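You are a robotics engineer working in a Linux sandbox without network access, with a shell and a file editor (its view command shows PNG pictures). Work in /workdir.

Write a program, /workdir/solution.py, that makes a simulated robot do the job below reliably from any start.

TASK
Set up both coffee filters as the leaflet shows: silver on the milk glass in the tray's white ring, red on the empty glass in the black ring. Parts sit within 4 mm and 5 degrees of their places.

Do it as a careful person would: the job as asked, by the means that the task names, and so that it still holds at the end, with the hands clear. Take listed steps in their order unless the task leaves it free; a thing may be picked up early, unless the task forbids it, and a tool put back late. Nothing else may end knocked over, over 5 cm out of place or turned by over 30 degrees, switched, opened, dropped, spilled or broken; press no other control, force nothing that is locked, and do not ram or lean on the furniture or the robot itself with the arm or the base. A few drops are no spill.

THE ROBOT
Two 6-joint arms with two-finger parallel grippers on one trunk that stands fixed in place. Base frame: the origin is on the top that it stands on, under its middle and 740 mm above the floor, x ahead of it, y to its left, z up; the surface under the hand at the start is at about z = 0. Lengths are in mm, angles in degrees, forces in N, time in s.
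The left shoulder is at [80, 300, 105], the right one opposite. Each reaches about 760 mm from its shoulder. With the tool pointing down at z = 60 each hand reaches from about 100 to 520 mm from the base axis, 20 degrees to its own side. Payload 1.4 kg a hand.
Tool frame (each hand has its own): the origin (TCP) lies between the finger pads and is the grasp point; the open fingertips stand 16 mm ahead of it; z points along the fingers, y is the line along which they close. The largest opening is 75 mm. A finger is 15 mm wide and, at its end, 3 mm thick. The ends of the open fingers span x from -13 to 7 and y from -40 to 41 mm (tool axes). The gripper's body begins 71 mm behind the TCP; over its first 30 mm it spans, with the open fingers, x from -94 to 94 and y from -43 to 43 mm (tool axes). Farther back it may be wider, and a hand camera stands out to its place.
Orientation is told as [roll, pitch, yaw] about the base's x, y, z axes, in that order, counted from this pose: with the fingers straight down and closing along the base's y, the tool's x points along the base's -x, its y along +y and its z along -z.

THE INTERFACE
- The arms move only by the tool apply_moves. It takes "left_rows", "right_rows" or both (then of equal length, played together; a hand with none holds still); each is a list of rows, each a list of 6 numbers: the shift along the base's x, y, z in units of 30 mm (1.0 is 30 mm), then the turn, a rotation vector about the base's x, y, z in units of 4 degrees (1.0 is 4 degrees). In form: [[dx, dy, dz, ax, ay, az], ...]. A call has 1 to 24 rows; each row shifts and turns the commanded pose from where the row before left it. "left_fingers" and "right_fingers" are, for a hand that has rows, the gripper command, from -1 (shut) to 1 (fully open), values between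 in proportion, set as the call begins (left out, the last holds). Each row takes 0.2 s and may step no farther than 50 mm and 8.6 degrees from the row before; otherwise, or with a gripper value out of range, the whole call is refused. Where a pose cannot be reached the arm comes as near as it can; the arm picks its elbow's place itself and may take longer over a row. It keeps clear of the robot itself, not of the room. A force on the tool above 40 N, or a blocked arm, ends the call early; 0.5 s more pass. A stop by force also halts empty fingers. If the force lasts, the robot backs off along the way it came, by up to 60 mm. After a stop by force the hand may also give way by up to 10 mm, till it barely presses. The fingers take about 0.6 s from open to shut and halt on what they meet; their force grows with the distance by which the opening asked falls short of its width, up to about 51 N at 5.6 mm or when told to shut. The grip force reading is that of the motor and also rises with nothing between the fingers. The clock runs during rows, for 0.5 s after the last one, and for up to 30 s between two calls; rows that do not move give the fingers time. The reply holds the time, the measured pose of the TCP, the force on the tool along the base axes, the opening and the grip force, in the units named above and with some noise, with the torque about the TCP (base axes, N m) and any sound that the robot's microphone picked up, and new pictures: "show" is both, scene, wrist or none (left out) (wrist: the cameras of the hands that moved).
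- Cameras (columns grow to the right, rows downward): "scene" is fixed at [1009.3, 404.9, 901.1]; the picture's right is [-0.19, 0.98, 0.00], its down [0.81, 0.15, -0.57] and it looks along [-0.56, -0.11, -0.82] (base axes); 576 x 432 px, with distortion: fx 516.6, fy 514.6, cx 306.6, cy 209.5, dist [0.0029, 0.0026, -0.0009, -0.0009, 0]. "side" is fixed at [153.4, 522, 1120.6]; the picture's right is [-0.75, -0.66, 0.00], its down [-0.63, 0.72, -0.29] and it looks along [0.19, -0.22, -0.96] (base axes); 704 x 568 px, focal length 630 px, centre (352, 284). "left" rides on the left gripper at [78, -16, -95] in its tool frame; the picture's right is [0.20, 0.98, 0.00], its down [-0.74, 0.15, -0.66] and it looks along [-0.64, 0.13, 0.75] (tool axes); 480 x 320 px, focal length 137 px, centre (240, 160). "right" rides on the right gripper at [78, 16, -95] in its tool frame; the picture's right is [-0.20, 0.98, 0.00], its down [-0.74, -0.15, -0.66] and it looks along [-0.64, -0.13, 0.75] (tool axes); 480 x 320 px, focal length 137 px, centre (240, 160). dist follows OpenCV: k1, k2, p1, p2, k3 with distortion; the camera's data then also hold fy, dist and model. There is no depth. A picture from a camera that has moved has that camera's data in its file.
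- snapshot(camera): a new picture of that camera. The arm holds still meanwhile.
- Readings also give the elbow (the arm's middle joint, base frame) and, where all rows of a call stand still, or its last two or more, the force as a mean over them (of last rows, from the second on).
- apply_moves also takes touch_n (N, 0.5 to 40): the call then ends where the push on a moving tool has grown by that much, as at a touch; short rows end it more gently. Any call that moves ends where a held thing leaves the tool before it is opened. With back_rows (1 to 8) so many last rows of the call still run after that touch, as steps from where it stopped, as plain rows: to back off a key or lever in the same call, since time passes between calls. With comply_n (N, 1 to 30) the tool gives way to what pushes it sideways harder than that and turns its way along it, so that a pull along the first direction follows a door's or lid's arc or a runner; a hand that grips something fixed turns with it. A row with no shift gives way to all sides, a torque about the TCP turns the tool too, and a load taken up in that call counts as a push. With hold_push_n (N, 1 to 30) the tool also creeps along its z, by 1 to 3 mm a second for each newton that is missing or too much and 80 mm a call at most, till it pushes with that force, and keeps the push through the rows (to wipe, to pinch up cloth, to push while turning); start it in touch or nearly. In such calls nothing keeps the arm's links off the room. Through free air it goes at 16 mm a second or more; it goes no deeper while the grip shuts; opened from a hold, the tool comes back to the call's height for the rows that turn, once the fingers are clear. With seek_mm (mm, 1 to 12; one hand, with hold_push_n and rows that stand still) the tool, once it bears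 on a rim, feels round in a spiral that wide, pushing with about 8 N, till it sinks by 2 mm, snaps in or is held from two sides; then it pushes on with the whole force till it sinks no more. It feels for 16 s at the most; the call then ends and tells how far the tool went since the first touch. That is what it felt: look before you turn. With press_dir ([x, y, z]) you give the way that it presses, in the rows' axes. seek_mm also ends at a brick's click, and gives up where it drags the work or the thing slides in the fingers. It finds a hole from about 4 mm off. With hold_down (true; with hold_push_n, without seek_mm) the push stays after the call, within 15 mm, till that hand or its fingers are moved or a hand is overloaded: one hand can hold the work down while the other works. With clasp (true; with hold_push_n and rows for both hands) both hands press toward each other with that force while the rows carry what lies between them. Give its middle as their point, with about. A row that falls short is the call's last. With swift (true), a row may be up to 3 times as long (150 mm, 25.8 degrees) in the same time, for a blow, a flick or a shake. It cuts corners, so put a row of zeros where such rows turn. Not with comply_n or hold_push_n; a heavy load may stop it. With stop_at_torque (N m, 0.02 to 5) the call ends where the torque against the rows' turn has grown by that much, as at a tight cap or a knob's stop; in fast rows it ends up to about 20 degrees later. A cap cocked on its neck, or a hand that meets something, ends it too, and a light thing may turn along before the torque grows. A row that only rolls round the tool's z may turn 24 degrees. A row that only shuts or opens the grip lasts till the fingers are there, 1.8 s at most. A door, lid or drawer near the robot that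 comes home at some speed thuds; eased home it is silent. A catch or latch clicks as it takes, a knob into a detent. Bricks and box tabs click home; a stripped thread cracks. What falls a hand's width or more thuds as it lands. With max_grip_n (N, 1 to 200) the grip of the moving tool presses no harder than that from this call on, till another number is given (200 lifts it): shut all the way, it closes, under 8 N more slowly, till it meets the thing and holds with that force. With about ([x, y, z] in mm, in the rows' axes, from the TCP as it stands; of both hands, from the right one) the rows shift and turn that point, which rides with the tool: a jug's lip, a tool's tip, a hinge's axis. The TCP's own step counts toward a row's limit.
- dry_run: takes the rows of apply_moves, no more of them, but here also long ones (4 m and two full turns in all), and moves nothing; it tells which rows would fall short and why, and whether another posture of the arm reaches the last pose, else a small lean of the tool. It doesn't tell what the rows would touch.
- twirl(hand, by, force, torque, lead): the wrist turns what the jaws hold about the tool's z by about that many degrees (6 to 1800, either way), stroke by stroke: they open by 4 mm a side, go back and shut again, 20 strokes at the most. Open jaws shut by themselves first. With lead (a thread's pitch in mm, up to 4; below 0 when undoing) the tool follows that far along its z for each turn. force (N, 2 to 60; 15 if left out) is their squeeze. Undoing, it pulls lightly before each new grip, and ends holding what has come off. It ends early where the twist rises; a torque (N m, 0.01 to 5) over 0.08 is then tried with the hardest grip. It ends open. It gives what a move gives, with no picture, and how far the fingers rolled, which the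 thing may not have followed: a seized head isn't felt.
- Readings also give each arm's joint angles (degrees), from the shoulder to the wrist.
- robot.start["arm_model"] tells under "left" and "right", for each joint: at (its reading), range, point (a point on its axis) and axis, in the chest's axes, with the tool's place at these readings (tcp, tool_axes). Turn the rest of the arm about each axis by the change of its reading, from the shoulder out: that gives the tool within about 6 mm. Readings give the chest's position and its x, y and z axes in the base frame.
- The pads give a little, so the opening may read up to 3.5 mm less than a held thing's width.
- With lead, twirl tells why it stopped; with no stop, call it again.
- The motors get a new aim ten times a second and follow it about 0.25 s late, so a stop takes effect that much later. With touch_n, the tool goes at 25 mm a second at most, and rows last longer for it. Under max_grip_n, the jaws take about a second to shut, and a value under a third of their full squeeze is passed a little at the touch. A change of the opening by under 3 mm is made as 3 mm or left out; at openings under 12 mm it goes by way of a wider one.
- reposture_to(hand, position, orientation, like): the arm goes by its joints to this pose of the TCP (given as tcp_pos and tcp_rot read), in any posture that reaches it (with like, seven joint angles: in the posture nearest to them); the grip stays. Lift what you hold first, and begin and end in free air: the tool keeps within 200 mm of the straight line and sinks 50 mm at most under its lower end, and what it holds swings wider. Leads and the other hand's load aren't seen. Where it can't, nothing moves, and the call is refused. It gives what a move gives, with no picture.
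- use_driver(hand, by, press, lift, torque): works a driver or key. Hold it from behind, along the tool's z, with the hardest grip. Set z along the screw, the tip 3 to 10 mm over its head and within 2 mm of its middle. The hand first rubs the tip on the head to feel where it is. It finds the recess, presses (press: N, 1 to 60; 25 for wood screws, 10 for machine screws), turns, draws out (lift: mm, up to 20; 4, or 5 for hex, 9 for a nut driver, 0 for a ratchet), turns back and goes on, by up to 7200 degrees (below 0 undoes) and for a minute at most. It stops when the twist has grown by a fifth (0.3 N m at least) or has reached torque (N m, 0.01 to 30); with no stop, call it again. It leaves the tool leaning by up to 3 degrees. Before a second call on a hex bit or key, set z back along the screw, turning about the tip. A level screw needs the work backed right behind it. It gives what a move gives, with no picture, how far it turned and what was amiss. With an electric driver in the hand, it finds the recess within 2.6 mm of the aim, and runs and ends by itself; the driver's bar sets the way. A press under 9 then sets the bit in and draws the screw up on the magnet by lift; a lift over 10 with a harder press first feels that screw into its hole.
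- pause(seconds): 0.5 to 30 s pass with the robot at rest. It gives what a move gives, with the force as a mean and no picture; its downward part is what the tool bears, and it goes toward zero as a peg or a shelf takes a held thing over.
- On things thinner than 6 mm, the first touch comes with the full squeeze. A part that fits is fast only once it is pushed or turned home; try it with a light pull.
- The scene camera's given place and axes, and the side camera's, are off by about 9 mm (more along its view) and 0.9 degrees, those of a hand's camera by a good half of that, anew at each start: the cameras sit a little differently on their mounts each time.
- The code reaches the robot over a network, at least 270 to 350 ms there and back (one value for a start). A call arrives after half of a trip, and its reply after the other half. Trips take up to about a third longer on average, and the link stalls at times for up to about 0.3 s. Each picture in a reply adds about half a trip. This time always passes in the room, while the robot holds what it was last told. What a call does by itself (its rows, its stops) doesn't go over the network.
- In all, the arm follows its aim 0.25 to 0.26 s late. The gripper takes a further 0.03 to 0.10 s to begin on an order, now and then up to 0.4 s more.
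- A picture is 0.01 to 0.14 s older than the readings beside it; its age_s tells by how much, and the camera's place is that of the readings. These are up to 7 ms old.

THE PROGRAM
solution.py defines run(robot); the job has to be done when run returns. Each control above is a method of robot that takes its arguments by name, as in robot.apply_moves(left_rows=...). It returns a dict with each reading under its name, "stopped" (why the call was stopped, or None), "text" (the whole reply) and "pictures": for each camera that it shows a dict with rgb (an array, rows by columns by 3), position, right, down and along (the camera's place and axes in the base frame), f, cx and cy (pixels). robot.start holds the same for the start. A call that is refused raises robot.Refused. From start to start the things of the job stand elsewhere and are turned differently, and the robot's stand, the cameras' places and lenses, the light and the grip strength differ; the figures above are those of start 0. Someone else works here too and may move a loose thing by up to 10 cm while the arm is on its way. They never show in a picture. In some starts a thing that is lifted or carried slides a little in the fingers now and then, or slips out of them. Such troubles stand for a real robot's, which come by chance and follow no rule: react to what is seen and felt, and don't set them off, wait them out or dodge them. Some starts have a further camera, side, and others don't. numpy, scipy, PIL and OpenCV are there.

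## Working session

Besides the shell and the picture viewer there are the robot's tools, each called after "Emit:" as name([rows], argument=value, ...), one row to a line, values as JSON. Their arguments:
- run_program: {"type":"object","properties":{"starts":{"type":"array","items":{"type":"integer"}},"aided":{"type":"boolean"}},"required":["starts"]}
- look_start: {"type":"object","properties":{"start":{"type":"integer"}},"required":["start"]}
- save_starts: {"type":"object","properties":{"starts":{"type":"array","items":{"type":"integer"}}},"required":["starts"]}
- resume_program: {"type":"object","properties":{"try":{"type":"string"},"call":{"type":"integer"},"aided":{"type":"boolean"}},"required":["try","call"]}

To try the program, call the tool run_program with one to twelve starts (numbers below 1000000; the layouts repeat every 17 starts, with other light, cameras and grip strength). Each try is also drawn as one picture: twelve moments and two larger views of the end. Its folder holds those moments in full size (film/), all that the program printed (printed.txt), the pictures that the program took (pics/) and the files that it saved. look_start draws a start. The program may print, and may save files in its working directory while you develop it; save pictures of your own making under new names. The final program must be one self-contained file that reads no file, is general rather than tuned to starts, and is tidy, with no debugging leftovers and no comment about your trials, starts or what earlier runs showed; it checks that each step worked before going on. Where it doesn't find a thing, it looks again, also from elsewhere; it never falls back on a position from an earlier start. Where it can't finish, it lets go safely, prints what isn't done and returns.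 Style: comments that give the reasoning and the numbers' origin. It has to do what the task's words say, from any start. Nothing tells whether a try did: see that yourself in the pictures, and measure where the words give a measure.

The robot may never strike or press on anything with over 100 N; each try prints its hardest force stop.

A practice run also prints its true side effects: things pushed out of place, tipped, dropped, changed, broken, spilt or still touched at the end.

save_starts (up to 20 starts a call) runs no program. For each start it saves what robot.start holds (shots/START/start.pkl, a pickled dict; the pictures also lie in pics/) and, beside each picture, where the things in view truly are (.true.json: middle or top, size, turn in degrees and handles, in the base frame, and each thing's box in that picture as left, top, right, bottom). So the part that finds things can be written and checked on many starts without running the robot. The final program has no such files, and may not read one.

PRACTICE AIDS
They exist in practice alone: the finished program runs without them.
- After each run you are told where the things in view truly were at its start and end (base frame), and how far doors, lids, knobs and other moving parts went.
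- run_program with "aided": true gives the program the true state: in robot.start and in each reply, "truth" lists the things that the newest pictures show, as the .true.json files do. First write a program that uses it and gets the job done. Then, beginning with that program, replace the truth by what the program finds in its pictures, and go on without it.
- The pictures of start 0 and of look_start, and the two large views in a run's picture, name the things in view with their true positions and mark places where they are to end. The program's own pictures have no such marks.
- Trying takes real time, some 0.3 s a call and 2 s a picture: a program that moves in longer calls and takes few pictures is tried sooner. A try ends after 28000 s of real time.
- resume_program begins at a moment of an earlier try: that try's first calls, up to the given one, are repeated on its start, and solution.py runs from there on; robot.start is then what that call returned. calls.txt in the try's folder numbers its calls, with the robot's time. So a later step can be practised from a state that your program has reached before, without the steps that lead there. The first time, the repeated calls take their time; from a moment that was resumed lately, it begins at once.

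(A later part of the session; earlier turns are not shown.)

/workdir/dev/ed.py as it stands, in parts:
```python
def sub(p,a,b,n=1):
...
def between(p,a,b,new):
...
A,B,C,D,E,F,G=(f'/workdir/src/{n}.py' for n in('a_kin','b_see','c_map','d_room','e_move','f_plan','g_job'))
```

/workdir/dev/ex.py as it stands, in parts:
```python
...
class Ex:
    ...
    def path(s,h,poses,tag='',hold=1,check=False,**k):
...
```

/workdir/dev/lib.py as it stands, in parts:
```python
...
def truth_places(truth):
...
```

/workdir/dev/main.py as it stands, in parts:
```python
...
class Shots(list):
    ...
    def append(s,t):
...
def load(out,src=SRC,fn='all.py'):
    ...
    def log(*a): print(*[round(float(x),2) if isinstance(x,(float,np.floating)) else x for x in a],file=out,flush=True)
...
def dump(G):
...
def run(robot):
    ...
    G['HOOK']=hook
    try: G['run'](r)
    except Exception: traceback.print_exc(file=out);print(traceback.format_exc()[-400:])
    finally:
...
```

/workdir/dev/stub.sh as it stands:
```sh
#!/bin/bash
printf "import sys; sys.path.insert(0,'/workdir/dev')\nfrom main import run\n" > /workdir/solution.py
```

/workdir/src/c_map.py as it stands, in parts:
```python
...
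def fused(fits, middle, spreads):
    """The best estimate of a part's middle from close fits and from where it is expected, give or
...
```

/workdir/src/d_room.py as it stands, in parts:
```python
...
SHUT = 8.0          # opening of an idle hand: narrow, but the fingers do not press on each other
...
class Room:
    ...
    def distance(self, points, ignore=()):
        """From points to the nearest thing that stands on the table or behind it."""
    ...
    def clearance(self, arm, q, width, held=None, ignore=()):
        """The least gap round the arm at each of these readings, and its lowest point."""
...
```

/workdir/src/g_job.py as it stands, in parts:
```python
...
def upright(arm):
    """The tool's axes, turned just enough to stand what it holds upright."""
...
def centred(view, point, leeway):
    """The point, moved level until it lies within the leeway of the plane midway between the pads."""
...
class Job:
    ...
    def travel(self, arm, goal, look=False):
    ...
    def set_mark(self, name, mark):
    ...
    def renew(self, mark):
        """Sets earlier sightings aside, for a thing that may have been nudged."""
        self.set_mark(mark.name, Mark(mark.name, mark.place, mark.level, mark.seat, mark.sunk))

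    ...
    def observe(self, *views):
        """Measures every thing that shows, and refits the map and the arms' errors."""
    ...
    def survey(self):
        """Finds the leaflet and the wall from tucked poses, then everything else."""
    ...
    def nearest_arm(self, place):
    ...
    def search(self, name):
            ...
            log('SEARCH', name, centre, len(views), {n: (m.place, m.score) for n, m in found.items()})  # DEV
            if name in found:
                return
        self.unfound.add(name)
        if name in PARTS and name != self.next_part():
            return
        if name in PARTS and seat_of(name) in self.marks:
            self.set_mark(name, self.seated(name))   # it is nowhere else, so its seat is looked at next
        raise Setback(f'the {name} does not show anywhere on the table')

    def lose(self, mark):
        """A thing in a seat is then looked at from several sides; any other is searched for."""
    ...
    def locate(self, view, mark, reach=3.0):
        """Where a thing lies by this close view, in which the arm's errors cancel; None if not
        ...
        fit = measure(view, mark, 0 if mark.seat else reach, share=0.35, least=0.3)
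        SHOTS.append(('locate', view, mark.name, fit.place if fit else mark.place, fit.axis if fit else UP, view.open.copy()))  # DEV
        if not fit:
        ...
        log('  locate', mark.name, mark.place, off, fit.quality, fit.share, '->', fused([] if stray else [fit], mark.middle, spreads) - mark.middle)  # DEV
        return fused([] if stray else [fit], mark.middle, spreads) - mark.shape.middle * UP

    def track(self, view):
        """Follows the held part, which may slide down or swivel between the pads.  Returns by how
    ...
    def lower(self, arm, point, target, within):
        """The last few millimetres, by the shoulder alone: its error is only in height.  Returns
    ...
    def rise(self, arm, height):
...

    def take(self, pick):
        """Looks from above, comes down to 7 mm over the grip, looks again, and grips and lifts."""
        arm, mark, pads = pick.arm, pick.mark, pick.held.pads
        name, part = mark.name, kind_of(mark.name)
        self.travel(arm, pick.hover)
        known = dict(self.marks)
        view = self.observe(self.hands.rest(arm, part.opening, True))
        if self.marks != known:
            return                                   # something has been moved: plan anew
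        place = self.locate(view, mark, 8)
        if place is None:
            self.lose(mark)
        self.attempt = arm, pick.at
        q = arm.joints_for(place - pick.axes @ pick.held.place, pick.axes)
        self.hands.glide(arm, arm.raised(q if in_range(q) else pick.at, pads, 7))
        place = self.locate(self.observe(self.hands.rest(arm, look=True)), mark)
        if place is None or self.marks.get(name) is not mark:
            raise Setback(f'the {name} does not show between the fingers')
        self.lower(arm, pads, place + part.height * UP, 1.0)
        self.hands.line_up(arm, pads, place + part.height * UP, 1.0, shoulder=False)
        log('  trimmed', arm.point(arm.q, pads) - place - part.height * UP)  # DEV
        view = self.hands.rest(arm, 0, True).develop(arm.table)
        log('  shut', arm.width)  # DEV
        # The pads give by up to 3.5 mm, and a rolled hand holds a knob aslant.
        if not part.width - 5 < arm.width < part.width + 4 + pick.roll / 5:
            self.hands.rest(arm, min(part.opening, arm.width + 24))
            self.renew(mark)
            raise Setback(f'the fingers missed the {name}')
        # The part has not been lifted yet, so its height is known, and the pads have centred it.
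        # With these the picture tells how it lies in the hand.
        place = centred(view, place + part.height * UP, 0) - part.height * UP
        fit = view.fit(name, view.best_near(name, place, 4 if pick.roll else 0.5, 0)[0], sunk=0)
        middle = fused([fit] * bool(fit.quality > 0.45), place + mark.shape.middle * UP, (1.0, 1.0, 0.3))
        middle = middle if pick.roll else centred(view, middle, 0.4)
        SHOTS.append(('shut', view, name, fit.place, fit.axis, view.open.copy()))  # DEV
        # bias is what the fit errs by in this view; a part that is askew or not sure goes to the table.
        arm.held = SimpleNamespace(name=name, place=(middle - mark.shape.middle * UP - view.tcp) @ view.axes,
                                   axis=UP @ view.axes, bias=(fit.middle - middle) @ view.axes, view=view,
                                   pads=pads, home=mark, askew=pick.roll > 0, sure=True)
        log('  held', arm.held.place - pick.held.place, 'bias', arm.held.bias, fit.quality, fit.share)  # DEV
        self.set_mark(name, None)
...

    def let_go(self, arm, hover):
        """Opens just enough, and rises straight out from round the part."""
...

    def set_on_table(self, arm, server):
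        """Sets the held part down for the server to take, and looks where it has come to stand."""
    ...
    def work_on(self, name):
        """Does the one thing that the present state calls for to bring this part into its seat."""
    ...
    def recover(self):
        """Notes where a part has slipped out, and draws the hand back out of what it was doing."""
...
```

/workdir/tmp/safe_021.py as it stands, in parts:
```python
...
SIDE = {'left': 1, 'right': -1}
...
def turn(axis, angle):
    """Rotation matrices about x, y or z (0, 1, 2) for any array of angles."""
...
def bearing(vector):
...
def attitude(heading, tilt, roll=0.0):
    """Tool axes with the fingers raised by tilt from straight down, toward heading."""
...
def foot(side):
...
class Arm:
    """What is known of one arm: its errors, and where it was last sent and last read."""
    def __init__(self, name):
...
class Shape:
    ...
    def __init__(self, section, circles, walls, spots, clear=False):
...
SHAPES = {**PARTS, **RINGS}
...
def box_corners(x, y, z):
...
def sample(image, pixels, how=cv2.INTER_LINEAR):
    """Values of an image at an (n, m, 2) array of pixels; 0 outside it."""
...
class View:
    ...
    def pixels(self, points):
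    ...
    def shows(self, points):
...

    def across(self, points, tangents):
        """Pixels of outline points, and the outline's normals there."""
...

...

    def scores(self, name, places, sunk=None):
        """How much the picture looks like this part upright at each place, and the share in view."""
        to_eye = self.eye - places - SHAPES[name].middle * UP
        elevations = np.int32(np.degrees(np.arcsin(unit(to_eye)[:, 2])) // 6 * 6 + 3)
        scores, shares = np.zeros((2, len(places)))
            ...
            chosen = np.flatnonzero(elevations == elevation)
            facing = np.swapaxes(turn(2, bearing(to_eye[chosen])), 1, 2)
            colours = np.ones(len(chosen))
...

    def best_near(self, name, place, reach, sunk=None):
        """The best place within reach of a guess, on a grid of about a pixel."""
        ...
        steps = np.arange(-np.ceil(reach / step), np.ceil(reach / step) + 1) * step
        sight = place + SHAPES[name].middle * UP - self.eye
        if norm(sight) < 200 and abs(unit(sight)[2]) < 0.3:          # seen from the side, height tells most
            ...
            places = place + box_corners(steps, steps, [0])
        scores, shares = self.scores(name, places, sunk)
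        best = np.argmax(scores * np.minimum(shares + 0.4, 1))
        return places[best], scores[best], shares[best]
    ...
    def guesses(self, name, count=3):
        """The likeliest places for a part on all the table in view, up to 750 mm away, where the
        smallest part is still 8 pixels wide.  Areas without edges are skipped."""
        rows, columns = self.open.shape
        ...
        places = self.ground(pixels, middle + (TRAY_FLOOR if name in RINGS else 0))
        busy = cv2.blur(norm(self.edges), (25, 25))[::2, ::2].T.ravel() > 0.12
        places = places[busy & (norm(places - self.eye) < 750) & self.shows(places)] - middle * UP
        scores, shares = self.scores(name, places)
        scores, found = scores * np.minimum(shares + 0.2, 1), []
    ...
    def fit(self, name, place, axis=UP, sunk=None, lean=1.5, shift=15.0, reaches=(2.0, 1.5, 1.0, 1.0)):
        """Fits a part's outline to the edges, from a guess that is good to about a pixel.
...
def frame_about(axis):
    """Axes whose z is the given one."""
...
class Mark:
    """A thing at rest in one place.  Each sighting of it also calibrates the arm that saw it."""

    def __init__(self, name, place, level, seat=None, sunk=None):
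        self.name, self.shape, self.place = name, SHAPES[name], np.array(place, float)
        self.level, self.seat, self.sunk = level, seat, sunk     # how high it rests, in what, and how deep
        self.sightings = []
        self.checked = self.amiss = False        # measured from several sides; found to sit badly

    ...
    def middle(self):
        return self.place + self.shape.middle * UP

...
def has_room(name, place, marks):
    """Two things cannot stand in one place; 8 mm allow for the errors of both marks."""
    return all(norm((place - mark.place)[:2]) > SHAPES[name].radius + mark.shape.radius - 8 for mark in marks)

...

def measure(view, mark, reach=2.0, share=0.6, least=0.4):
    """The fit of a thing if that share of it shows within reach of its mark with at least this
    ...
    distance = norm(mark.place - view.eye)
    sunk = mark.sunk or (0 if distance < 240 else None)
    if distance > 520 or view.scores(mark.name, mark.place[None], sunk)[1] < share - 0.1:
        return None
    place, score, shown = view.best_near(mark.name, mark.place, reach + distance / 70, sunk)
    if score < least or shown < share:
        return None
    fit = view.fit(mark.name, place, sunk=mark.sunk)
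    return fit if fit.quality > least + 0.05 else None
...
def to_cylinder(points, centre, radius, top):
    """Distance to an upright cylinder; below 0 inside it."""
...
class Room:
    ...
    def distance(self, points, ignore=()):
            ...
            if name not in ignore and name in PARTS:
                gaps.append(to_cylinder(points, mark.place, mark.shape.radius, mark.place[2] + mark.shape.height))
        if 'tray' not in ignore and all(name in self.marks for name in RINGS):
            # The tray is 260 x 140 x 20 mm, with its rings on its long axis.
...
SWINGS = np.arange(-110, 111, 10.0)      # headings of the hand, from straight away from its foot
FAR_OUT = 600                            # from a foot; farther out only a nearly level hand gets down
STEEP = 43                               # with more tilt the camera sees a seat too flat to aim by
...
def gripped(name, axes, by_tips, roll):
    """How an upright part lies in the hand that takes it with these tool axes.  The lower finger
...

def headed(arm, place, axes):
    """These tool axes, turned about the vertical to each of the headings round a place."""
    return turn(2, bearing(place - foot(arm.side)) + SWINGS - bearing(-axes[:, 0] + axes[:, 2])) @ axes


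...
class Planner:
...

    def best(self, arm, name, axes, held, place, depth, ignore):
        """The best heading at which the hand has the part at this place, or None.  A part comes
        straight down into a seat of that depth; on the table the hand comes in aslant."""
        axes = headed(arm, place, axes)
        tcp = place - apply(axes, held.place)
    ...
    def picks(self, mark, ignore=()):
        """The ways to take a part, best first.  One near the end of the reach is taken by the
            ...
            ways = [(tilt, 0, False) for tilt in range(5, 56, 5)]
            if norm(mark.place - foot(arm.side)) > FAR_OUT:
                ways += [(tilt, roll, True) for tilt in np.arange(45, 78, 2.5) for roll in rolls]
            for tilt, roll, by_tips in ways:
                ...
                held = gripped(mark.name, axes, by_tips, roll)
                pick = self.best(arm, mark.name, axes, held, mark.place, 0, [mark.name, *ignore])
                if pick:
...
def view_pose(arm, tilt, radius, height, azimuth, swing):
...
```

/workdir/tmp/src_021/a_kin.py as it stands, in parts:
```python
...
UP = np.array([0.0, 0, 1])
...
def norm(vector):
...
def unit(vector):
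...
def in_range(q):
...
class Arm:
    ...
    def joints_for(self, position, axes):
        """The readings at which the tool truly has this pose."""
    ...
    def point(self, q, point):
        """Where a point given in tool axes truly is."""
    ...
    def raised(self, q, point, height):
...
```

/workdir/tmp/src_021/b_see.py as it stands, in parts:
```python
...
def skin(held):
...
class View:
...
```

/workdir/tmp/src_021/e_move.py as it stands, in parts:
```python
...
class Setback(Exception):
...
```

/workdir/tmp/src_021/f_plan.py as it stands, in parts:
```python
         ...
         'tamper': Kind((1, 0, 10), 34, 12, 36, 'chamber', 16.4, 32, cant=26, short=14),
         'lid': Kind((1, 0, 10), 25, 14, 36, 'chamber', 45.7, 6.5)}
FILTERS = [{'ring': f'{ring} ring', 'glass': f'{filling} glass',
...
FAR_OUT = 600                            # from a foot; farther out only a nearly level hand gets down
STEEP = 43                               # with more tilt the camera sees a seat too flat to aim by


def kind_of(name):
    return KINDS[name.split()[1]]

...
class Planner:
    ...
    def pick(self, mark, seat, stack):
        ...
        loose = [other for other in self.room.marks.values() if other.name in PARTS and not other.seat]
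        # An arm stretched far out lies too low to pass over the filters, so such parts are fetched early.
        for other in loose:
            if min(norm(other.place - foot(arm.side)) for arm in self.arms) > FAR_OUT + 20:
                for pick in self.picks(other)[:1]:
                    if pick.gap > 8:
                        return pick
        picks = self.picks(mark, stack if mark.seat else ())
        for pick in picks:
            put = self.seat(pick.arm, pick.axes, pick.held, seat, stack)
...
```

```bash
cd /workdir && cat > dev/drift.py <<'E'
"""true offsets of each part from its base, in the frame of the hand that placed it (ahead, left); and from the ring axis"""
import sys,pickle,glob,numpy as np
sys.path.insert(0,'/workdir/dev')
from lib import *
R={k:[] for k in KINDS};W=[]
for d in sorted(sum([glob.glob(f'/workdir/runs/{p}*') for p in sys.argv[1:]],[])):
    try:C=pickle.load(open(d+'/calls.pkl','rb'));S=pickle.load(open(d+'/shots.pkl','rb'));V=pickle.load(open(d+'/views.pkl','rb'))
    except Exception:continue
    T={}
    for x in C:
        for t in x[2].get('truth') or []:T[t['name']]=t
    if len(T)<11:continue
    O=truth_places(T.values());H={}
    for s,v in zip(S,V):
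        if s[0]=='down':H[s[1]]=v
    w=[]
    for n in ORDER:
        if seat_of(n) in H:
            v=H[seat_of(n)];y=unit(v['axes'][:,1]*[1,1,0]);x=np.cross(y,UP);o=(O[n]-O[seat_of(n)])
            if norm(o[:2])<8:R[n.split()[1]].append((o@x,o@y));w.append(norm((O[n]-O[filter_of(n)['ring']])[:2]))
    if w:W.append(max(w))
for k,r in R.items():print(k,len(r),'mean',np.mean(r,0),'sd',np.std(r,0))
print(np.round(W,1))
E
python3 dev/drift.py 016 018 019
```

```text
glass 12 mean [-0.02 -0.17] sd [0.91 0.88]
saucer 12 mean [-0.69 -0.04] sd [0.48 0.68]
chamber 12 mean [-0.08 -0.17] sd [0.78 0.67]
tamper 12 mean [-0.38 -0.34] sd [0.76 0.76]
lid 12 mean [-0.18 -0.18] sd [0.54 0.56]
[1.4 2.1 1.8 2.5 2.7 3.2]
```

```bash
cd /workdir && ls runs/*/views.pkl | wc -l; ls runs | tr '\n' ' '; cat > dev/drift2.py <<'E'
"""the program's own measure of each part's offset from its base, in the frame of the placing hand"""
import sys,pickle,glob,re,numpy as np
sys.path.insert(0,'/workdir/dev')
from lib import *
R={k:[] for k in KINDS}
for d in sorted(sum([glob.glob(f'/workdir/runs/{p}*') for p in sys.argv[1:]],[])):
    try:S=pickle.load(open(d+'/shots.pkl','rb'));V=pickle.load(open(d+'/views.pkl','rb'))
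    except Exception as e:print(d,e);continue
    H={s[1]:v for s,v in zip(S,V) if s[0]=='down'};P={}
    for l in open(d+'/out.txt'):
        m=re.match(r'PLACED (\w+ \w+) base \[(.*?)\]',l)
        if m:P[m[1]]=np.r_[np.array(m[2].split(),float),0]
    for n,o in P.items():
        if seat_of(n) in H:
            v=H[seat_of(n)];y=unit(v['axes'][:,1]*[1,1,0]);x=np.cross(y,UP);R[n.split()[1]].append((o@x,o@y))
for k,r in R.items():print(k,len(r),'mean',np.mean(r,0),'sd',np.std(r,0))
E
python3 dev/drift2.py 015 016 018 019; python3 dev/drift.py 012 013 014 015 016 018 019
```

```text
18
006_start0 006_start1 006_start2 006_start3 006_start4 006_start5 006_start6 006_start7 006_start8 012_start7 012_start9 013_start0 013_start1 013_start15 013_start2 013_start4 014_start2 015_start1 015_start2 015_start4 016_start0 016_start2 016_start3 016_start5 017_start23 018_start10 018_start11 018_start12 018_start13 018_start16 019_start14 019_start16 019_start18 019_start21 019_start27 019_start8 021_start1003 021_start1004 021_start1005 021_start1006 021_start1007 021_start1008 022_start1009 022_start1010 022_start1011 022_start1012 022_start1013 022_start1014 /workdir/runs/015_start1 [Errno 2] No such file or directory: '/workdir/runs/015_start1/shots.pkl'
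/workdir/runs/015_start2 No module named 'sol'
/workdir/runs/015_start4 [Errno 2] No such file or directory: '/workdir/runs/015_start4/shots.pkl'
/workdir/runs/016_start0 No module named 'sol'
/workdir/runs/016_start2 No module named 'sol'
/workdir/runs/016_start3 No module named 'sol'
/workdir/runs/016_start5 No module named 'sol'
/workdir/runs/018_start10 No module named 'sol'
/workdir/runs/018_start11 No module named 'sol'
/workdir/runs/018_start12 No module named 'sol'
/workdir/runs/018_start13 No module named 'sol'
/workdir/runs/018_start16 [Errno 2] No such file or directory: '/workdir/runs/018_start16/shots.pkl'
glass 12 mean [-0.14  0.02] sd [0.58 0.67]
saucer 12 mean [-0.38  0.04] sd [0.46 0.47]
chamber 12 mean [-0.38  0.01] sd [0.66 0.79]
tamper 12 mean [-0.86 -0.22] sd [1.14 0.75]
lid 12 mean [-0.32 -0.26] sd [0.66 0.36]
glass 12 mean [-0.02 -0.17] sd [0.91 0.88]
saucer 12 mean [-0.69 -0.04] sd [0.48 0.68]
chamber 12 mean [-0.08 -0.17] sd [0.78 0.67]
tamper 12 mean [-0.38 -0.34] sd [0.76 0.76]
lid 12 mean [-0.18 -0.18] sd [0.54 0.56]
[1.4 2.1 1.8 2.5 2.7 3.2]
```

```bash
cd /workdir && sed -i "s/^from lib import \*/from lib import *\nsys.modules['sol']=sys.modules['lib']/" dev/drift.py dev/drift2.py && python3 dev/drift2.py 016 018 019 2>&1 | tail -8; python3 dev/drift.py 016 018 019 2>&1 | tail
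```

```text
Traceback (most recent call last):
  File "/workdir/dev/drift2.py", line 16, in <module>
    v=H[seat_of(n)];y=unit(v['axes'][:,1]*[1,1,0]);x=np.cross(y,UP);R[n.split()[1]].append((o@x,o@y))
                           ~^^^^^^^^
TypeError: tuple indices must be integers or slices, not str
Traceback (most recent call last):
  File "/workdir/dev/drift.py", line 20, in <module>
    v=H[seat_of(n)];y=unit(v['axes'][:,1]*[1,1,0]);x=np.cross(y,UP);o=(O[n]-O[seat_of(n)])
                           ~^^^^^^^^
TypeError: tuple indices must be integers or slices, not str
```

```bash
cd /workdir && python3 - <<'E'
import sys,pickle
sys.path.insert(0,'dev')
import lib
sys.modules['sol']=lib
V=pickle.load(open('runs/018_start10/views.pkl','rb'));print(type(V[0]),[type(x) for x in V[0]]);print([x.keys() if isinstance(x,dict) else None for x in V[0]])
E
```

```text
<class 'tuple'> [<class 'str'>, <class 'lib.View'>, <class 'str'>, <class 'numpy.ndarray'>, <class 'numpy.ndarray'>]
[None, None, None, None, None]
```

```bash
cd /workdir && sed -i "s/v\['axes'\]\[:,1\]/(v['axes'] if isinstance(v,dict) else v[1].axes)[:,1]/" dev/drift.py dev/drift2.py && python3 dev/drift2.py 016 018 019 2>&1 | tail -5; python3 dev/drift.py 016 018 019 2>&1 | tail
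```

```text
glass 28 mean [0.05 0.02] sd [0.57 0.83]
saucer 28 mean [-0.37  0.14] sd [0.6  0.41]
chamber 28 mean [-0.23 -0.03] sd [1.04 0.74]
tamper 28 mean [-0.61 -0.06] sd [1.2  0.97]
lid 28 mean [-0.28 -0.07] sd [0.56 0.49]
glass 28 mean [0.01 0.15] sd [0.79 0.82]
saucer 28 mean [-0.34 -0.1 ] sd [0.63 0.58]
chamber 28 mean [-0.06 -0.02] sd [0.74 0.67]
tamper 28 mean [-0.44 -0.09] sd [0.77 0.78]
lid 28 mean [-0.22  0.02] sd [0.53 0.62]
[2.3 2.7 1.8 1.9 1.8 2.1 2.5 2.3 1.4 2.1 1.8 2.5 2.7 3.2]
```

```bash
cd /workdir && cat dev/ed.py
python3 - <<'E'
import sys;sys.path.insert(0,'dev')
from ed import *
# ---- seeing
sub(B,'''    def scores(self, name, places, sunk=None):
        """How much the picture looks like this part upright at each place, and the share in view."""
        to_eye = self.eye - places - SHAPES[name].middle * UP
''','''    def scores(self, name, places, sunk=None, axis=UP):
        """How much the picture looks like this part at each place, and the share in view."""
        frame = frame_about(axis)
        to_eye = (self.eye - places - SHAPES[name].middle * axis) @ frame
''')
sub(B,"facing = np.swapaxes(turn(2, bearing(to_eye[chosen])), 1, 2)","facing = np.swapaxes(frame @ turn(2, bearing(to_eye[chosen])), 1, 2)")
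sub(B,"def best_near(self, name, place, reach, sunk=None):","def best_near(self, name, place, reach, sunk=None, axis=UP):")
sub(B,"sight = place + SHAPES[name].middle * UP - self.eye","sight = place + SHAPES[name].middle * axis - self.eye")
sub(B,"scores, shares = self.scores(name, places, sunk)\n        best =","scores, shares = self.scores(name, places, sunk, axis)\n        best =")
sub(B,'''    def across(self, points, tangents):''','''    def busy(self, points):
        """Whether these points show within 12 pixels or so of edges; bare table gives under 0.12."""
        return sample(cv2.blur(norm(self.edges), (25, 25)) * self.open, self.pixels(points)[:, None])[:, 0] > 0.12

    def across(self, points, tangents):''')
sub(B,'''        busy = cv2.blur(norm(self.edges), (25, 25))[::2, ::2].T.ravel() > 0.12
        places = places[busy & (norm(places - self.eye) < 750) & self.shows(places)] - middle * UP
''','''        places = places[self.busy(places) & (norm(places - self.eye) < 750)] - middle * UP
''')
sub(B," smallest part is still 8 pixels wide.  Areas without edges are skipped."," smallest part is still 8 pixels wide.")
# ---- map
sub(C,"def __init__(self, name, place, level, seat=None, sunk=None):","def __init__(self, name, place, level, seat=None, sunk=None, axis=UP):")
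sub(C,"        self.sightings = []\n","        self.axis, self.lying, self.sightings = axis, axis[2] < 0.5, []\n")
sub(C,"return self.place + self.shape.middle * UP","return self.place + self.shape.middle * self.axis")
sub(C,"norm((place - mark.place)[:2]) > SHAPES[name].radius","norm((place - mark.middle)[:2]) > SHAPES[name].radius")
sub(C,'''def measure(view, mark,''','''def on_its_side(name, spot, heading):
    """The mark of a part that lies on its mantle over this spot, with its mouth toward heading."""
    low, _, high, length = SHAPES[name].walls[0]
    axis = turn(2, heading) @ unit(np.array([length, 0, high - low]))
    return Mark(name, (spot - axis * length / 2) * [1, 1, 0] + low * UP, low, None, 0, axis)


def find_lying(views, name, spots):
    """The mark of a part that has toppled and lies over one of these spots, or None.  The three
    best pictures must agree on it.  The second, finer round also tries it end for end."""
    spots, headings = spots[sum(view.busy(spots + 25 * UP) for view in views) >= 3], np.arange(0, 360, 6)
    for _ in range(2):
        if not len(spots):
            return None
        merits = []
        for heading in headings:
            mark = on_its_side(name, np.zeros(3), heading)
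            scores, shares = np.stack([view.scores(name, spots + mark.place, 0, mark.axis) for view in views], 1)
            merits.append(np.sort(scores * np.minimum(shares + 0.2, 1), axis=0)[-3:].mean(0))
        i, j = np.unravel_index(np.argmax(merits), np.shape(merits))
        mark = on_its_side(name, spots[j], headings[i])
        log('LYING', name, len(spots), spots[j], headings[i], merits[i][j], np.max(np.array(merits)[np.cos(np.radians(headings - headings[i])) < 0]))  # DEV
        spots = spots[j] + box_corners(*[np.arange(-8, 9)] * 2, [0])
        headings = headings[i] + np.r_[-9:10:1.5, 171:190:1.5]
    return mark if merits[i][j] > 0.4 else None


def measure(view, mark,''')
sub(C,'''    sunk = mark.sunk or (0 if distance < 240 else None)
    if distance > 520 or view.scores(mark.name, mark.place[None], sunk)[1] < share - 0.1:
        return None
    place, score, shown = view.best_near(mark.name, mark.place, reach + distance / 70, sunk)
''','''    sunk = 0 if mark.sunk is None and distance < 240 else mark.sunk
    if distance > 520 or view.scores(mark.name, mark.place[None], sunk, mark.axis)[1] < share - 0.1:
        return None
    place, score, shown = view.best_near(mark.name, mark.place, reach + distance / 70, sunk, mark.axis)
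''')
sub(C,"fit = view.fit(mark.name, place, sunk=mark.sunk)","fit = view.fit(mark.name, place, mark.axis, mark.sunk)")
# ---- room
sub(D,'''                gaps.append(to_cylinder(points, mark.place, mark.shape.radius, mark.place[2] + mark.shape.height))
''','''                radius, height = mark.shape.radius, mark.shape.height
                size = (np.hypot(radius, height / 2), 2 * radius) if mark.lying else (radius, mark.place[2] + height)
                gaps.append(to_cylinder(points, mark.place + mark.axis * height / 2, *size))
''')
# ---- plan
sub(F,'''def headed(arm, place, axes):
    """These tool axes, turned about the vertical to each of the headings round a place."""
    return turn(2, bearing(place - foot(arm.side)) + SWINGS - bearing(-axes[:, 0] + axes[:, 2])) @ axes
''','''def headed(arm, place, axes, axis):
    """These tool axes, which would have a part upright, swung to each of the headings round its
    true axis.  With a part that lies, the middle heading is straight down."""
    frame = frame_about(axis)
    ahead = (place - foot(arm.side) if axis[2] > 0.5 else -UP) @ frame
    return frame @ turn(2, bearing(ahead) + SWINGS - bearing(-axes[:, 0] + axes[:, 2])) @ axes
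''')
sub(F,"def best(self, arm, name, axes, held, place, depth, ignore):","def best(self, arm, name, axes, held, place, depth, ignore, axis=UP):")
sub(F,"axes = headed(arm, place, axes)","axes = headed(arm, place, axes, axis)")
sub(F,'''            if norm(mark.place - foot(arm.side)) > FAR_OUT:
''','''            if mark.lying:
                ways = [(tilt, 0, False) for tilt in LYING_TILTS]
            elif norm(mark.place - foot(arm.side)) > FAR_OUT:
''')
sub(F,"mark.place, 0, [mark.name, *ignore])","mark.place, 0, [mark.name, *ignore], mark.axis)")
sub(F,"FAR_OUT = 600 ","LYING_TILTS = [*range(-70, -45, 5), *range(40, 71, 5)]\nFAR_OUT = 600 ")
E
cat > dev/cover.py <<'E'
import sys;sys.path.insert(0,'/workdir/dev')
import lib
from lib import *
lib.log=lambda *a:0
arms=[Arm(h) for h in SIDE];room=Room()
for a in arms:room.parking[a]=view_pose(a,40,250,290,60,0)
P=Planner(arms[:1],room);arm=arms[0];name=sys.argv[1]
lib.LYING_TILTS=eval(sys.argv[2])
print('put feasibility: tilt -> radii')
for T in lib.LYING_TILTS:
    axes=attitude(0,T);held=gripped(name,axes,False,0);o=[]
    for r in range(200,701,50):
        put=P.best(arm,name,axes,held,foot(1)+[r,0,0],0,())
        o.append('%5.1f'%put.cost if put else '    -')
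    print('%4d'%T,*o)
print('pick: rows r, columns mouth heading 0..180; entry tilt/cost')
for r in range(150,701,50):
    o=[]
    for h in range(0,181,20):
        k=P.picks(on_its_side(name,foot(1)+[r,0,0],h))
        o.append('%4d/%4.1f'%(k[0].tilt,k[0].cost) if k else '        -')
    print(r,*o)
E
python3 dev/cover.py 'milk glass' '[*range(-80,-45,5),*range(40,81,5)]'
```

```text
def sub(p,a,b,n=1):
    s=open(p).read();assert s.count(a)>=1,(p,a);assert n==0 or s.count(a)==n,(p,a,s.count(a));open(p,'w').write(s.replace(a,b))
def between(p,a,b,new):
    s=open(p).read();i=s.index(a);j=s.index(b,i);open(p,'w').write(s[:i]+new+s[j:])
A,B,C,D,E,F,G=(f'/workdir/src/{n}.py' for n in('a_kin','b_see','c_map','d_room','e_move','f_plan','g_job'))
put feasibility: tilt -> radii
 -80     -     -     -     -     -     -     -     -     -     -     -
 -75     -     -     -     -     -     -     -     -     -     -     -
 -70     -     -     -     -     -     -     -     -     -     -     -
 -65   6.8   7.2   8.1   8.5   8.4   8.2   7.9     -     -     -     -
 -60   3.7   4.5   5.1   4.2   5.1   4.9   4.8     -     -     -     -
 -55   3.0   3.4   3.4   2.7   3.5   3.4   3.3   3.2     -     -     -
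 -50   2.7   2.6   2.3   1.9   2.5   2.5   2.4   2.4     -     -     -
  40   1.9   1.2   0.6   0.5   0.5   0.5   0.5   0.5   0.5     -     -
  45   2.2   1.5   0.9   0.5   0.5   0.5   0.5   0.5   0.5     -     -
  50   2.9   1.9   1.2   0.7   0.5   0.5   0.5   0.5   0.5   2.4     -
  55   3.8   2.7   1.6   1.0   0.5   0.5   0.5   0.5   0.5   0.5     -
  60   5.5   4.1   2.5   1.4   0.7   0.5   0.5   0.5   0.5   0.5  19.6
  65   8.2   6.0   3.9   2.0   1.0   0.6   0.6   0.6   0.6   0.6   0.6
  70  11.0   8.8   6.1   3.5   1.7   1.1   1.0   1.0   1.0   1.0   1.0
  75  23.5  14.6  11.6   8.0   5.6   4.6   4.3   4.3   4.3   4.3   4.3
  80     -     -     -     -     -     -     -     -     -     -     -
pick: rows r, columns mouth heading 0..180; entry tilt/cost
150   60/ 7.2   60/ 7.2   60/ 7.2   50/ 6.3   50/ 6.3   50/ 6.6   55/10.1  -70/13.5         -         -
200   65/ 7.8   65/ 7.8   65/ 7.8   55/ 6.5   50/ 6.3   50/ 6.3   50/ 7.1  -50/10.1  -80/13.7  -80/17.1
250   75/ 9.1   70/ 8.5   70/ 8.5   60/ 7.2   50/ 6.3   50/ 6.3   50/ 6.4   55/ 8.4  -55/10.6  -70/11.2
300   80/ 9.7   75/ 9.1   75/ 9.1   65/ 7.8   50/ 6.3   50/ 6.3   50/ 6.3   50/ 7.6  -50/ 9.1  -55/ 9.5
350         -   80/10.6   80/ 9.7   65/ 8.7   60/ 7.2   50/ 6.3   50/ 6.3  -50/ 8.4  -50/ 8.4  -50/ 8.5
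400         -         -   80/10.6   75/10.0   55/ 7.3   50/ 6.3   50/ 6.3  -50/ 8.4  -50/ 8.4  -50/ 8.4
450         -         -         -   80/10.6   65/ 8.7   50/ 6.3   50/ 6.3  -50/ 8.4  -50/ 8.4  -50/ 8.4
500         -         -         -         -  -70/11.9   55/ 7.3   50/ 6.3  -50/ 8.4  -50/ 8.4  -50/ 8.4
550         -         -         -         -  -80/20.9   55/12.3   50/ 6.3  -50/ 8.4  -50/ 8.4  -50/ 8.4
600         -         -         -         -         -         -   55/ 7.3  -50/ 9.2  -50/ 8.4  -50/ 8.4
650         -         -         -         -         -         -   55/26.3  -50/15.3  -50/14.9         -
700         -         -         -         -         -         -         -         -         -         -
```

```bash
cd /workdir && python3 - <<'E'
import sys;sys.path.insert(0,'dev')
from ed import *
sub(F,"LYING_TILTS = [*range(-70, -45, 5), *range(40, 71, 5)]\n","")
sub(F,'''STEEP = 43                               # with more tilt the camera sees a seat too flat to aim by
''','''STEEP = 43                               # with more tilt the camera sees a seat too flat to aim by
# A toppled part is gripped so that the hand has one of these tilts once the part is upright.  Below
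# 0 the camera rides on top, and the wrist's range ends at -65.
RIGHTING_TILTS = [*range(-65, -45, 5), *range(50, 91, 5)]
''')
sub(F,"for tilt in LYING_TILTS]","for tilt in RIGHTING_TILTS]")
sub(F,'''        # An arm stretched far out lies too low to pass over the filters, so such parts are fetched early.
        for other in loose:
            if min(norm(other.place - foot(arm.side)) for arm in self.arms) > FAR_OUT + 20:
                for pick in self.picks(other)[:1]:
                    if pick.gap > 8:
                        return pick
''','''        # An arm stretched far out lies too low to pass over the filters, so such parts are fetched
        # early.  So is one that has toppled, before it rolls away.
        for other in loose:
            if other.lying or min(norm(other.place - foot(arm.side)) for arm in self.arms) > FAR_OUT + 20:
                for pick in self.picks(other)[:1]:
                    if other.lying or pick.gap > 8:
                        return pick
''')
sub(F,"'lid': Kind((1, 0, 10), 25, 14, 36, 'chamber', 45.7, 6.5)}","'lid': Kind((1, 0, 10), 25, 14, 36, 'chamber', 45.7, 6.5, play=0.5)}")
sub(G,"Mark(mark.name, mark.place, mark.level, mark.seat, mark.sunk))","Mark(mark.name, mark.place, mark.level, mark.seat, mark.sunk, mark.axis))")
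sub(G,"mark.middle, spreads) - mark.shape.middle * UP\n\n    def track","mark.middle, spreads) - mark.shape.middle * mark.axis\n\n    def track")
sub(G,"fit.place if fit else mark.place, fit.axis if fit else UP,","fit.place if fit else mark.place, fit.axis if fit else mark.axis,")
sub(G,'''            if name in found:
                return
''','''            if name in found:
                return
            if name.endswith(('glass', 'chamber')):  # these are tall enough to topple when they slip out
                spots = centre + box_corners(*[np.arange(-210, 211, 3)] * 2, [0])
                pickle.dump((name, centre, views, self), open(f'views_{int(self.hands.time)}.pkl', 'wb')) if (pickle := __import__('pickle')) else 0  # DEV
                self.set_mark(name, find_lying(views, name, spots[self.room.distance(spots) > 15]))
                if name in self.marks:
                    return
''')
between(G,"    def take(self, pick):","    def let_go(",'''    def take(self, pick):
        """Looks from above, comes down to 7 mm over the grip, looks again, and grips and lifts."""
        arm, mark, pads = pick.arm, pick.mark, pick.held.pads
        name, part, axis = mark.name, kind_of(mark.name), mark.axis
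        self.travel(arm, pick.hover)
        known = dict(self.marks)
        view = self.observe(self.hands.rest(arm, part.opening, True))
        if self.marks != known:
            return                                   # something has been moved: plan anew
        place = self.locate(view, mark, 8)
        if place is None:
            self.lose(mark)
        self.attempt = arm, pick.at
        q = arm.joints_for(place - pick.axes @ pick.held.place, pick.axes)
        self.hands.glide(arm, arm.raised(q if in_range(q) else pick.at, pads, 7))
        place = self.locate(self.observe(self.hands.rest(arm, look=True)), mark)
        if place is None or self.marks.get(name) is not mark:
            raise Setback(f'the {name} does not show between the fingers')
        grip = place + part.height * axis
        self.lower(arm, pads, grip, 1.0)
        self.hands.line_up(arm, pads, grip, 1.0, shoulder=False)
        log('  trimmed', arm.point(arm.q, pads) - grip)  # DEV
        view = self.hands.rest(arm, 0, True).develop(arm.table)
        log('  shut', arm.width)  # DEV
        # The pads give by up to 3.5 mm, and a rolled hand holds a knob aslant.
        if not part.width - 5 < arm.width < part.width + 4 + pick.roll / 5:
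            self.hands.rest(arm, min(part.opening, arm.width + 24))
            self.renew(mark)
            raise Setback(f'the fingers missed the {name}')
        # The part has not been lifted yet, so its height is known, and the pads have centred it.
        # With these the picture tells how it lies in the hand.
        place = centred(view, grip, 0) - part.height * axis
        fit = view.fit(name, view.best_near(name, place, 4 if pick.roll else 0.5, 0, axis)[0], axis, 0)
        middle = fused([fit] * bool(fit.quality > 0.45), place + mark.shape.middle * axis, (1.0, 1.0, 0.3))
        middle = middle if pick.roll else centred(view, middle, 0.4)
        SHOTS.append(('shut', view, name, fit.place, fit.axis, view.open.copy()))  # DEV
        # bias is what the fit errs by in this view; a part that is askew or not sure goes to the table.
        arm.held = SimpleNamespace(name=name, place=(middle - mark.shape.middle * axis - view.tcp) @ view.axes,
                                   axis=axis @ view.axes, bias=(fit.middle - middle) @ view.axes, view=view,
                                   pads=pads, home=mark, askew=pick.roll > 0, sure=not mark.lying)
        log('  held', arm.held.place - pick.held.place, 'bias', arm.held.bias, fit.quality, fit.share)  # DEV
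        self.set_mark(name, None)
        self.rise(arm, 12 + (mark.sunk or 0))
        self.track(self.hands.glide(arm, pick.hover, True))

''')
E
sed -i 's/LYING_TILTS/RIGHTING_TILTS/g' dev/cover.py; python3 dev/cover.py 'milk glass' 'RIGHTING_TILTS' | tail -13;  python3 dev/cover.py 'red chamber' 'RIGHTING_TILTS'; dev/stub.sh; sed -n 104,122p runs/021_start1005/calls.txt | tr '\n' ';'; ls runs/021_start1005/pics | grep png | awk -F_ '$1<=125' | wc -l
```

```text
pick: rows r, columns mouth heading 0..180; entry tilt/cost
150   60/ 7.2   60/ 7.2   60/ 7.2   50/ 6.3   50/ 6.3   50/ 6.6   55/10.1  -65/14.1         -         -
200   65/ 7.8   65/ 7.8   65/ 7.8   55/ 6.5   50/ 6.3   50/ 6.3   50/ 7.1  -50/10.1  -65/20.9         -
250   75/ 9.1   70/ 8.5   70/ 8.5   60/ 7.2   50/ 6.3   50/ 6.3   50/ 6.4   55/ 8.4  -55/10.6  -65/11.3
300   80/ 9.7   75/ 9.1   75/ 9.1   65/ 7.8   50/ 6.3   50/ 6.3   50/ 6.3   50/ 7.6  -50/ 9.1  -55/ 9.5
350   85/10.3   85/10.3   80/ 9.7   65/ 8.7   60/ 7.2   50/ 6.3   50/ 6.3  -50/ 8.4  -50/ 8.4  -50/ 8.5
400   90/10.9   90/10.9   80/10.6   75/10.0   55/ 7.3   50/ 6.3   50/ 6.3  -50/ 8.4  -50/ 8.4  -50/ 8.4
450         -   90/18.8   90/11.8   80/10.6   65/ 8.7   50/ 6.3   50/ 6.3  -50/ 8.4  -50/ 8.4  -50/ 8.4
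500         -         -         -   85/17.5   85/11.2   55/ 7.3   50/ 6.3  -50/ 8.4  -50/ 8.4  -50/ 8.4
550         -         -         -         -   85/18.2   55/12.3   50/ 6.3  -50/ 8.4  -50/ 8.4  -50/ 8.4
600         -         -         -         -         -         -   55/ 7.3  -50/ 9.2  -50/ 8.4  -50/ 8.4
650         -         -         -         -         -         -   55/26.3  -50/15.3  -50/14.9         -
700         -         -         -         -         -         -         -         -         -         -
put feasibility: tilt -> radii
 -65     -     -     -     -     -     -     -     -     -     -     -
 -60     -     -     -     -     -     -     -     -     -     -     -
 -55     -     -     -     -     -     -     -     -     -     -     -
 -50   6.8   6.9   6.7   6.0   6.7   6.6   6.6   6.5     -     -     -
  50   3.2   2.4   1.5   0.9   0.5   0.5   0.5   0.5   0.5   0.5     -
  55   4.3   3.5   2.3   1.4   0.8   0.7   0.7   0.7   0.7   0.7     -
  60   7.1   5.7   4.2   2.7   1.9   1.5   1.5   1.5   1.5   1.5   8.3
  65     -     -     -     -     -     -     -     -     -     -     -
  70     -     -     -     -     -     -     -     -     -     -     -
  75     -     -     -     -     -     -     -     -     -     -     -
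  80     -     -     -     -     -     -     -     -     -     -     -
  85     -     -     -     -     -     -     -     -     -     -     -
  90     -     -     -     -     -     -     -     -     -     -     -
pick: rows r, columns mouth heading 0..180; entry tilt/cost
150   65/ 8.1   60/ 7.4   60/ 7.4   55/ 6.9   55/ 6.9   55/ 7.6   60/10.4  -65/13.8         -         -
200   70/ 8.7   65/ 8.1   65/ 8.1   55/ 6.9   55/ 6.9   55/ 6.9   55/ 7.9  -50/11.2         -         -
250   75/ 9.4   75/ 9.4   70/ 8.7   60/ 7.4   55/ 6.9   55/ 6.9   55/ 7.1   60/ 9.7  -60/11.0  -65/11.2
300   80/10.0   80/10.0   75/ 9.4   70/ 8.7   55/ 6.9   55/ 6.9   55/ 6.9  -50/ 8.8  -50/ 9.6  -55/ 9.9
350   85/10.6   85/10.6   80/10.0   75/ 9.4   60/ 7.4   55/ 6.9   55/ 6.9  -50/ 8.7  -50/ 8.7  -50/ 8.8
400   90/11.2   90/11.2   90/11.2   85/10.6   70/ 8.7   55/ 6.9   55/ 6.9  -50/ 8.7  -50/ 8.7  -50/ 8.7
450         -         -   90/12.9   85/12.4   65/ 9.8   55/ 6.9   55/ 6.9  -50/ 8.7  -50/ 8.7  -50/ 8.7
500         -         -         -         -   85/12.4   60/ 9.0   55/ 6.9  -50/ 8.7  -50/ 8.7  -50/ 8.7
550         -         -         -         -         -         -   55/ 6.9  -50/ 8.7  -50/ 8.7  -50/ 8.7
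600         -         -         -         -         -         -   60/ 9.1  -50/10.0  -50/ 8.7  -50/ 8.7
650         -         -         -         -         -         -         -         -  -50/19.5         -
700         -         -         -         -         -         -         -         -         -         -
104 405.5 s apply_moves;105 410.8 s apply_moves;106 415.5 s apply_moves;107 416.6 s apply_moves;108 420.3 s apply_moves;109 424.9 s apply_moves;110 429.8 s apply_moves;111 434.5 s apply_moves;112 439.8 s apply_moves;113 444.1 s apply_moves;114 447.4 s apply_moves;115 450.1 s apply_moves;116 451.2 s apply_moves;117 453.8 s apply_moves;118 459.2 s apply_moves;119 462.2 s apply_moves;120 463.4 s apply_moves;121 467.5 s apply_moves;122 471.3 s apply_moves;51
```

```bash
cd /workdir && cat > dev/topple.py <<'E'
"""dev test of the recovery: lays parts on their sides on purpose, forgets them, and lets the job stand them up.
PLAN[start] = list of (part, grip tilt, change of tilt, radius, swing)"""
PLAN=eval(open('/workdir/tmp/topple_plan.txt').read())
def lay(job,name,T0,dT,r,swing):
    mark=job.marks[name]
    for _ in range(4):
        mark=job.marks[name];picks=job.planner.picks(mark)
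        pick=min(picks,key=lambda p:abs(p.tilt-T0)+p.cost+20*(p.arm is not job.nearest_arm(mark.place)));job.take(pick)
        if pick.arm.held:break
    arm=pick.arm;held=arm.held
    spots=job.planner.bare[name];out=spots-foot(arm.side)
    rank=np.abs(norm(out)-r)-2*np.minimum(job.room.distance(spots),130)
    for spot in spots[np.argsort(rank)]:
        axes=attitude(bearing(spot-foot(arm.side))+swing*arm.side,pick.tilt+dT)
        tcp=spot-axes@held.place;tcp[2]-=(tcp+skin(held)@axes.T)[:,2].min()-5
        q=arm.joints_for(tcp+np.outer([0,60],UP),axes)
        if in_range(q).all() and job.room.clearance(arm,q,75,held)[0].min()>8:break
    else: raise Setback('no spot to lay')
    log('LAY',name,pick.tilt,spot,'r',norm(spot-foot(arm.side)),'mouth',axes@held.axis)
    job.travel(arm,q[1]);job.hands.glide(arm,q[0],free=False);arm.held=None
    job.hands.rest(arm,75);job.hands.glide(arm,q[1]);job.hands.rest(arm,SHUT)
    job.retired.append(Mark(name,spot,0))
def trial(job,start):
    job.survey()
    for name,*how in PLAN[start]:
        try: lay(job,name,*how)
        except Setback as s:
            log('LAYFAIL',s);job.recover()
            for a in job.arms:
                if a.held:job.set_on_table(a,None)
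            continue
        HOOK(job,f'laid {name} {int(job.hands.time)}')
        for _ in range(9):
            job.attempt=None
            try: job.work_on(name)
            except Setback as s: log('SETBACK',s);job.recover()
            m=job.marks.get(name)
            if m and not m.lying and m.sightings:break
        else:
            log('NOT STOOD',name);return
        log('STOOD',name,m.place,len(m.sightings))
E
python3 - <<'E'
import sys;sys.path.insert(0,'dev')
from ed import *
sub('dev/main.py',"    try: G['run'](r)\n","""    start=int(os.getcwd().split('start')[-1].split('_')[0]) if 'start' in os.getcwd() else -1
    exec(open('/workdir/dev/topple.py').read(),G)
    try: G['trial'](G['Job'](r),start) if start in G['PLAN'] and robot.start['time_s']==0 else G['run'](r)
""")
E
cat > tmp/topple_plan.txt <<'E'
{3:[('milk glass',50,-50,330,0),('red chamber',10,55,400,60),('empty glass',10,50,450,0)],
 7:[('empty glass',50,-50,300,70),('silver chamber',50,-60,300,-80),('milk glass',10,50,350,-50)],
 9:[('silver chamber',10,58,400,0),('milk glass',10,50,400,80),('red chamber',50,-60,280,60)]}
E
cat dev/o.sh
```

```text
#!/bin/bash
# dev/o.sh RUN [from-pattern [to-pattern]] : log without motion lines
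f=$(ls -d /workdir/runs/$1 /workdir/runs/$1* 2>/dev/null|head -1)/out.txt
if [ -n "$2" ]; then sed -n "/$2/,/${3:-zzzz}/p" $f; else cat $f; fi | grep -v "^   [a-z]" | sed -E 's/array//g; s/([0-9]\.[0-9][0-9])[0-9]+/\1/g' | tr -s ' ' | cut -c1-200
```

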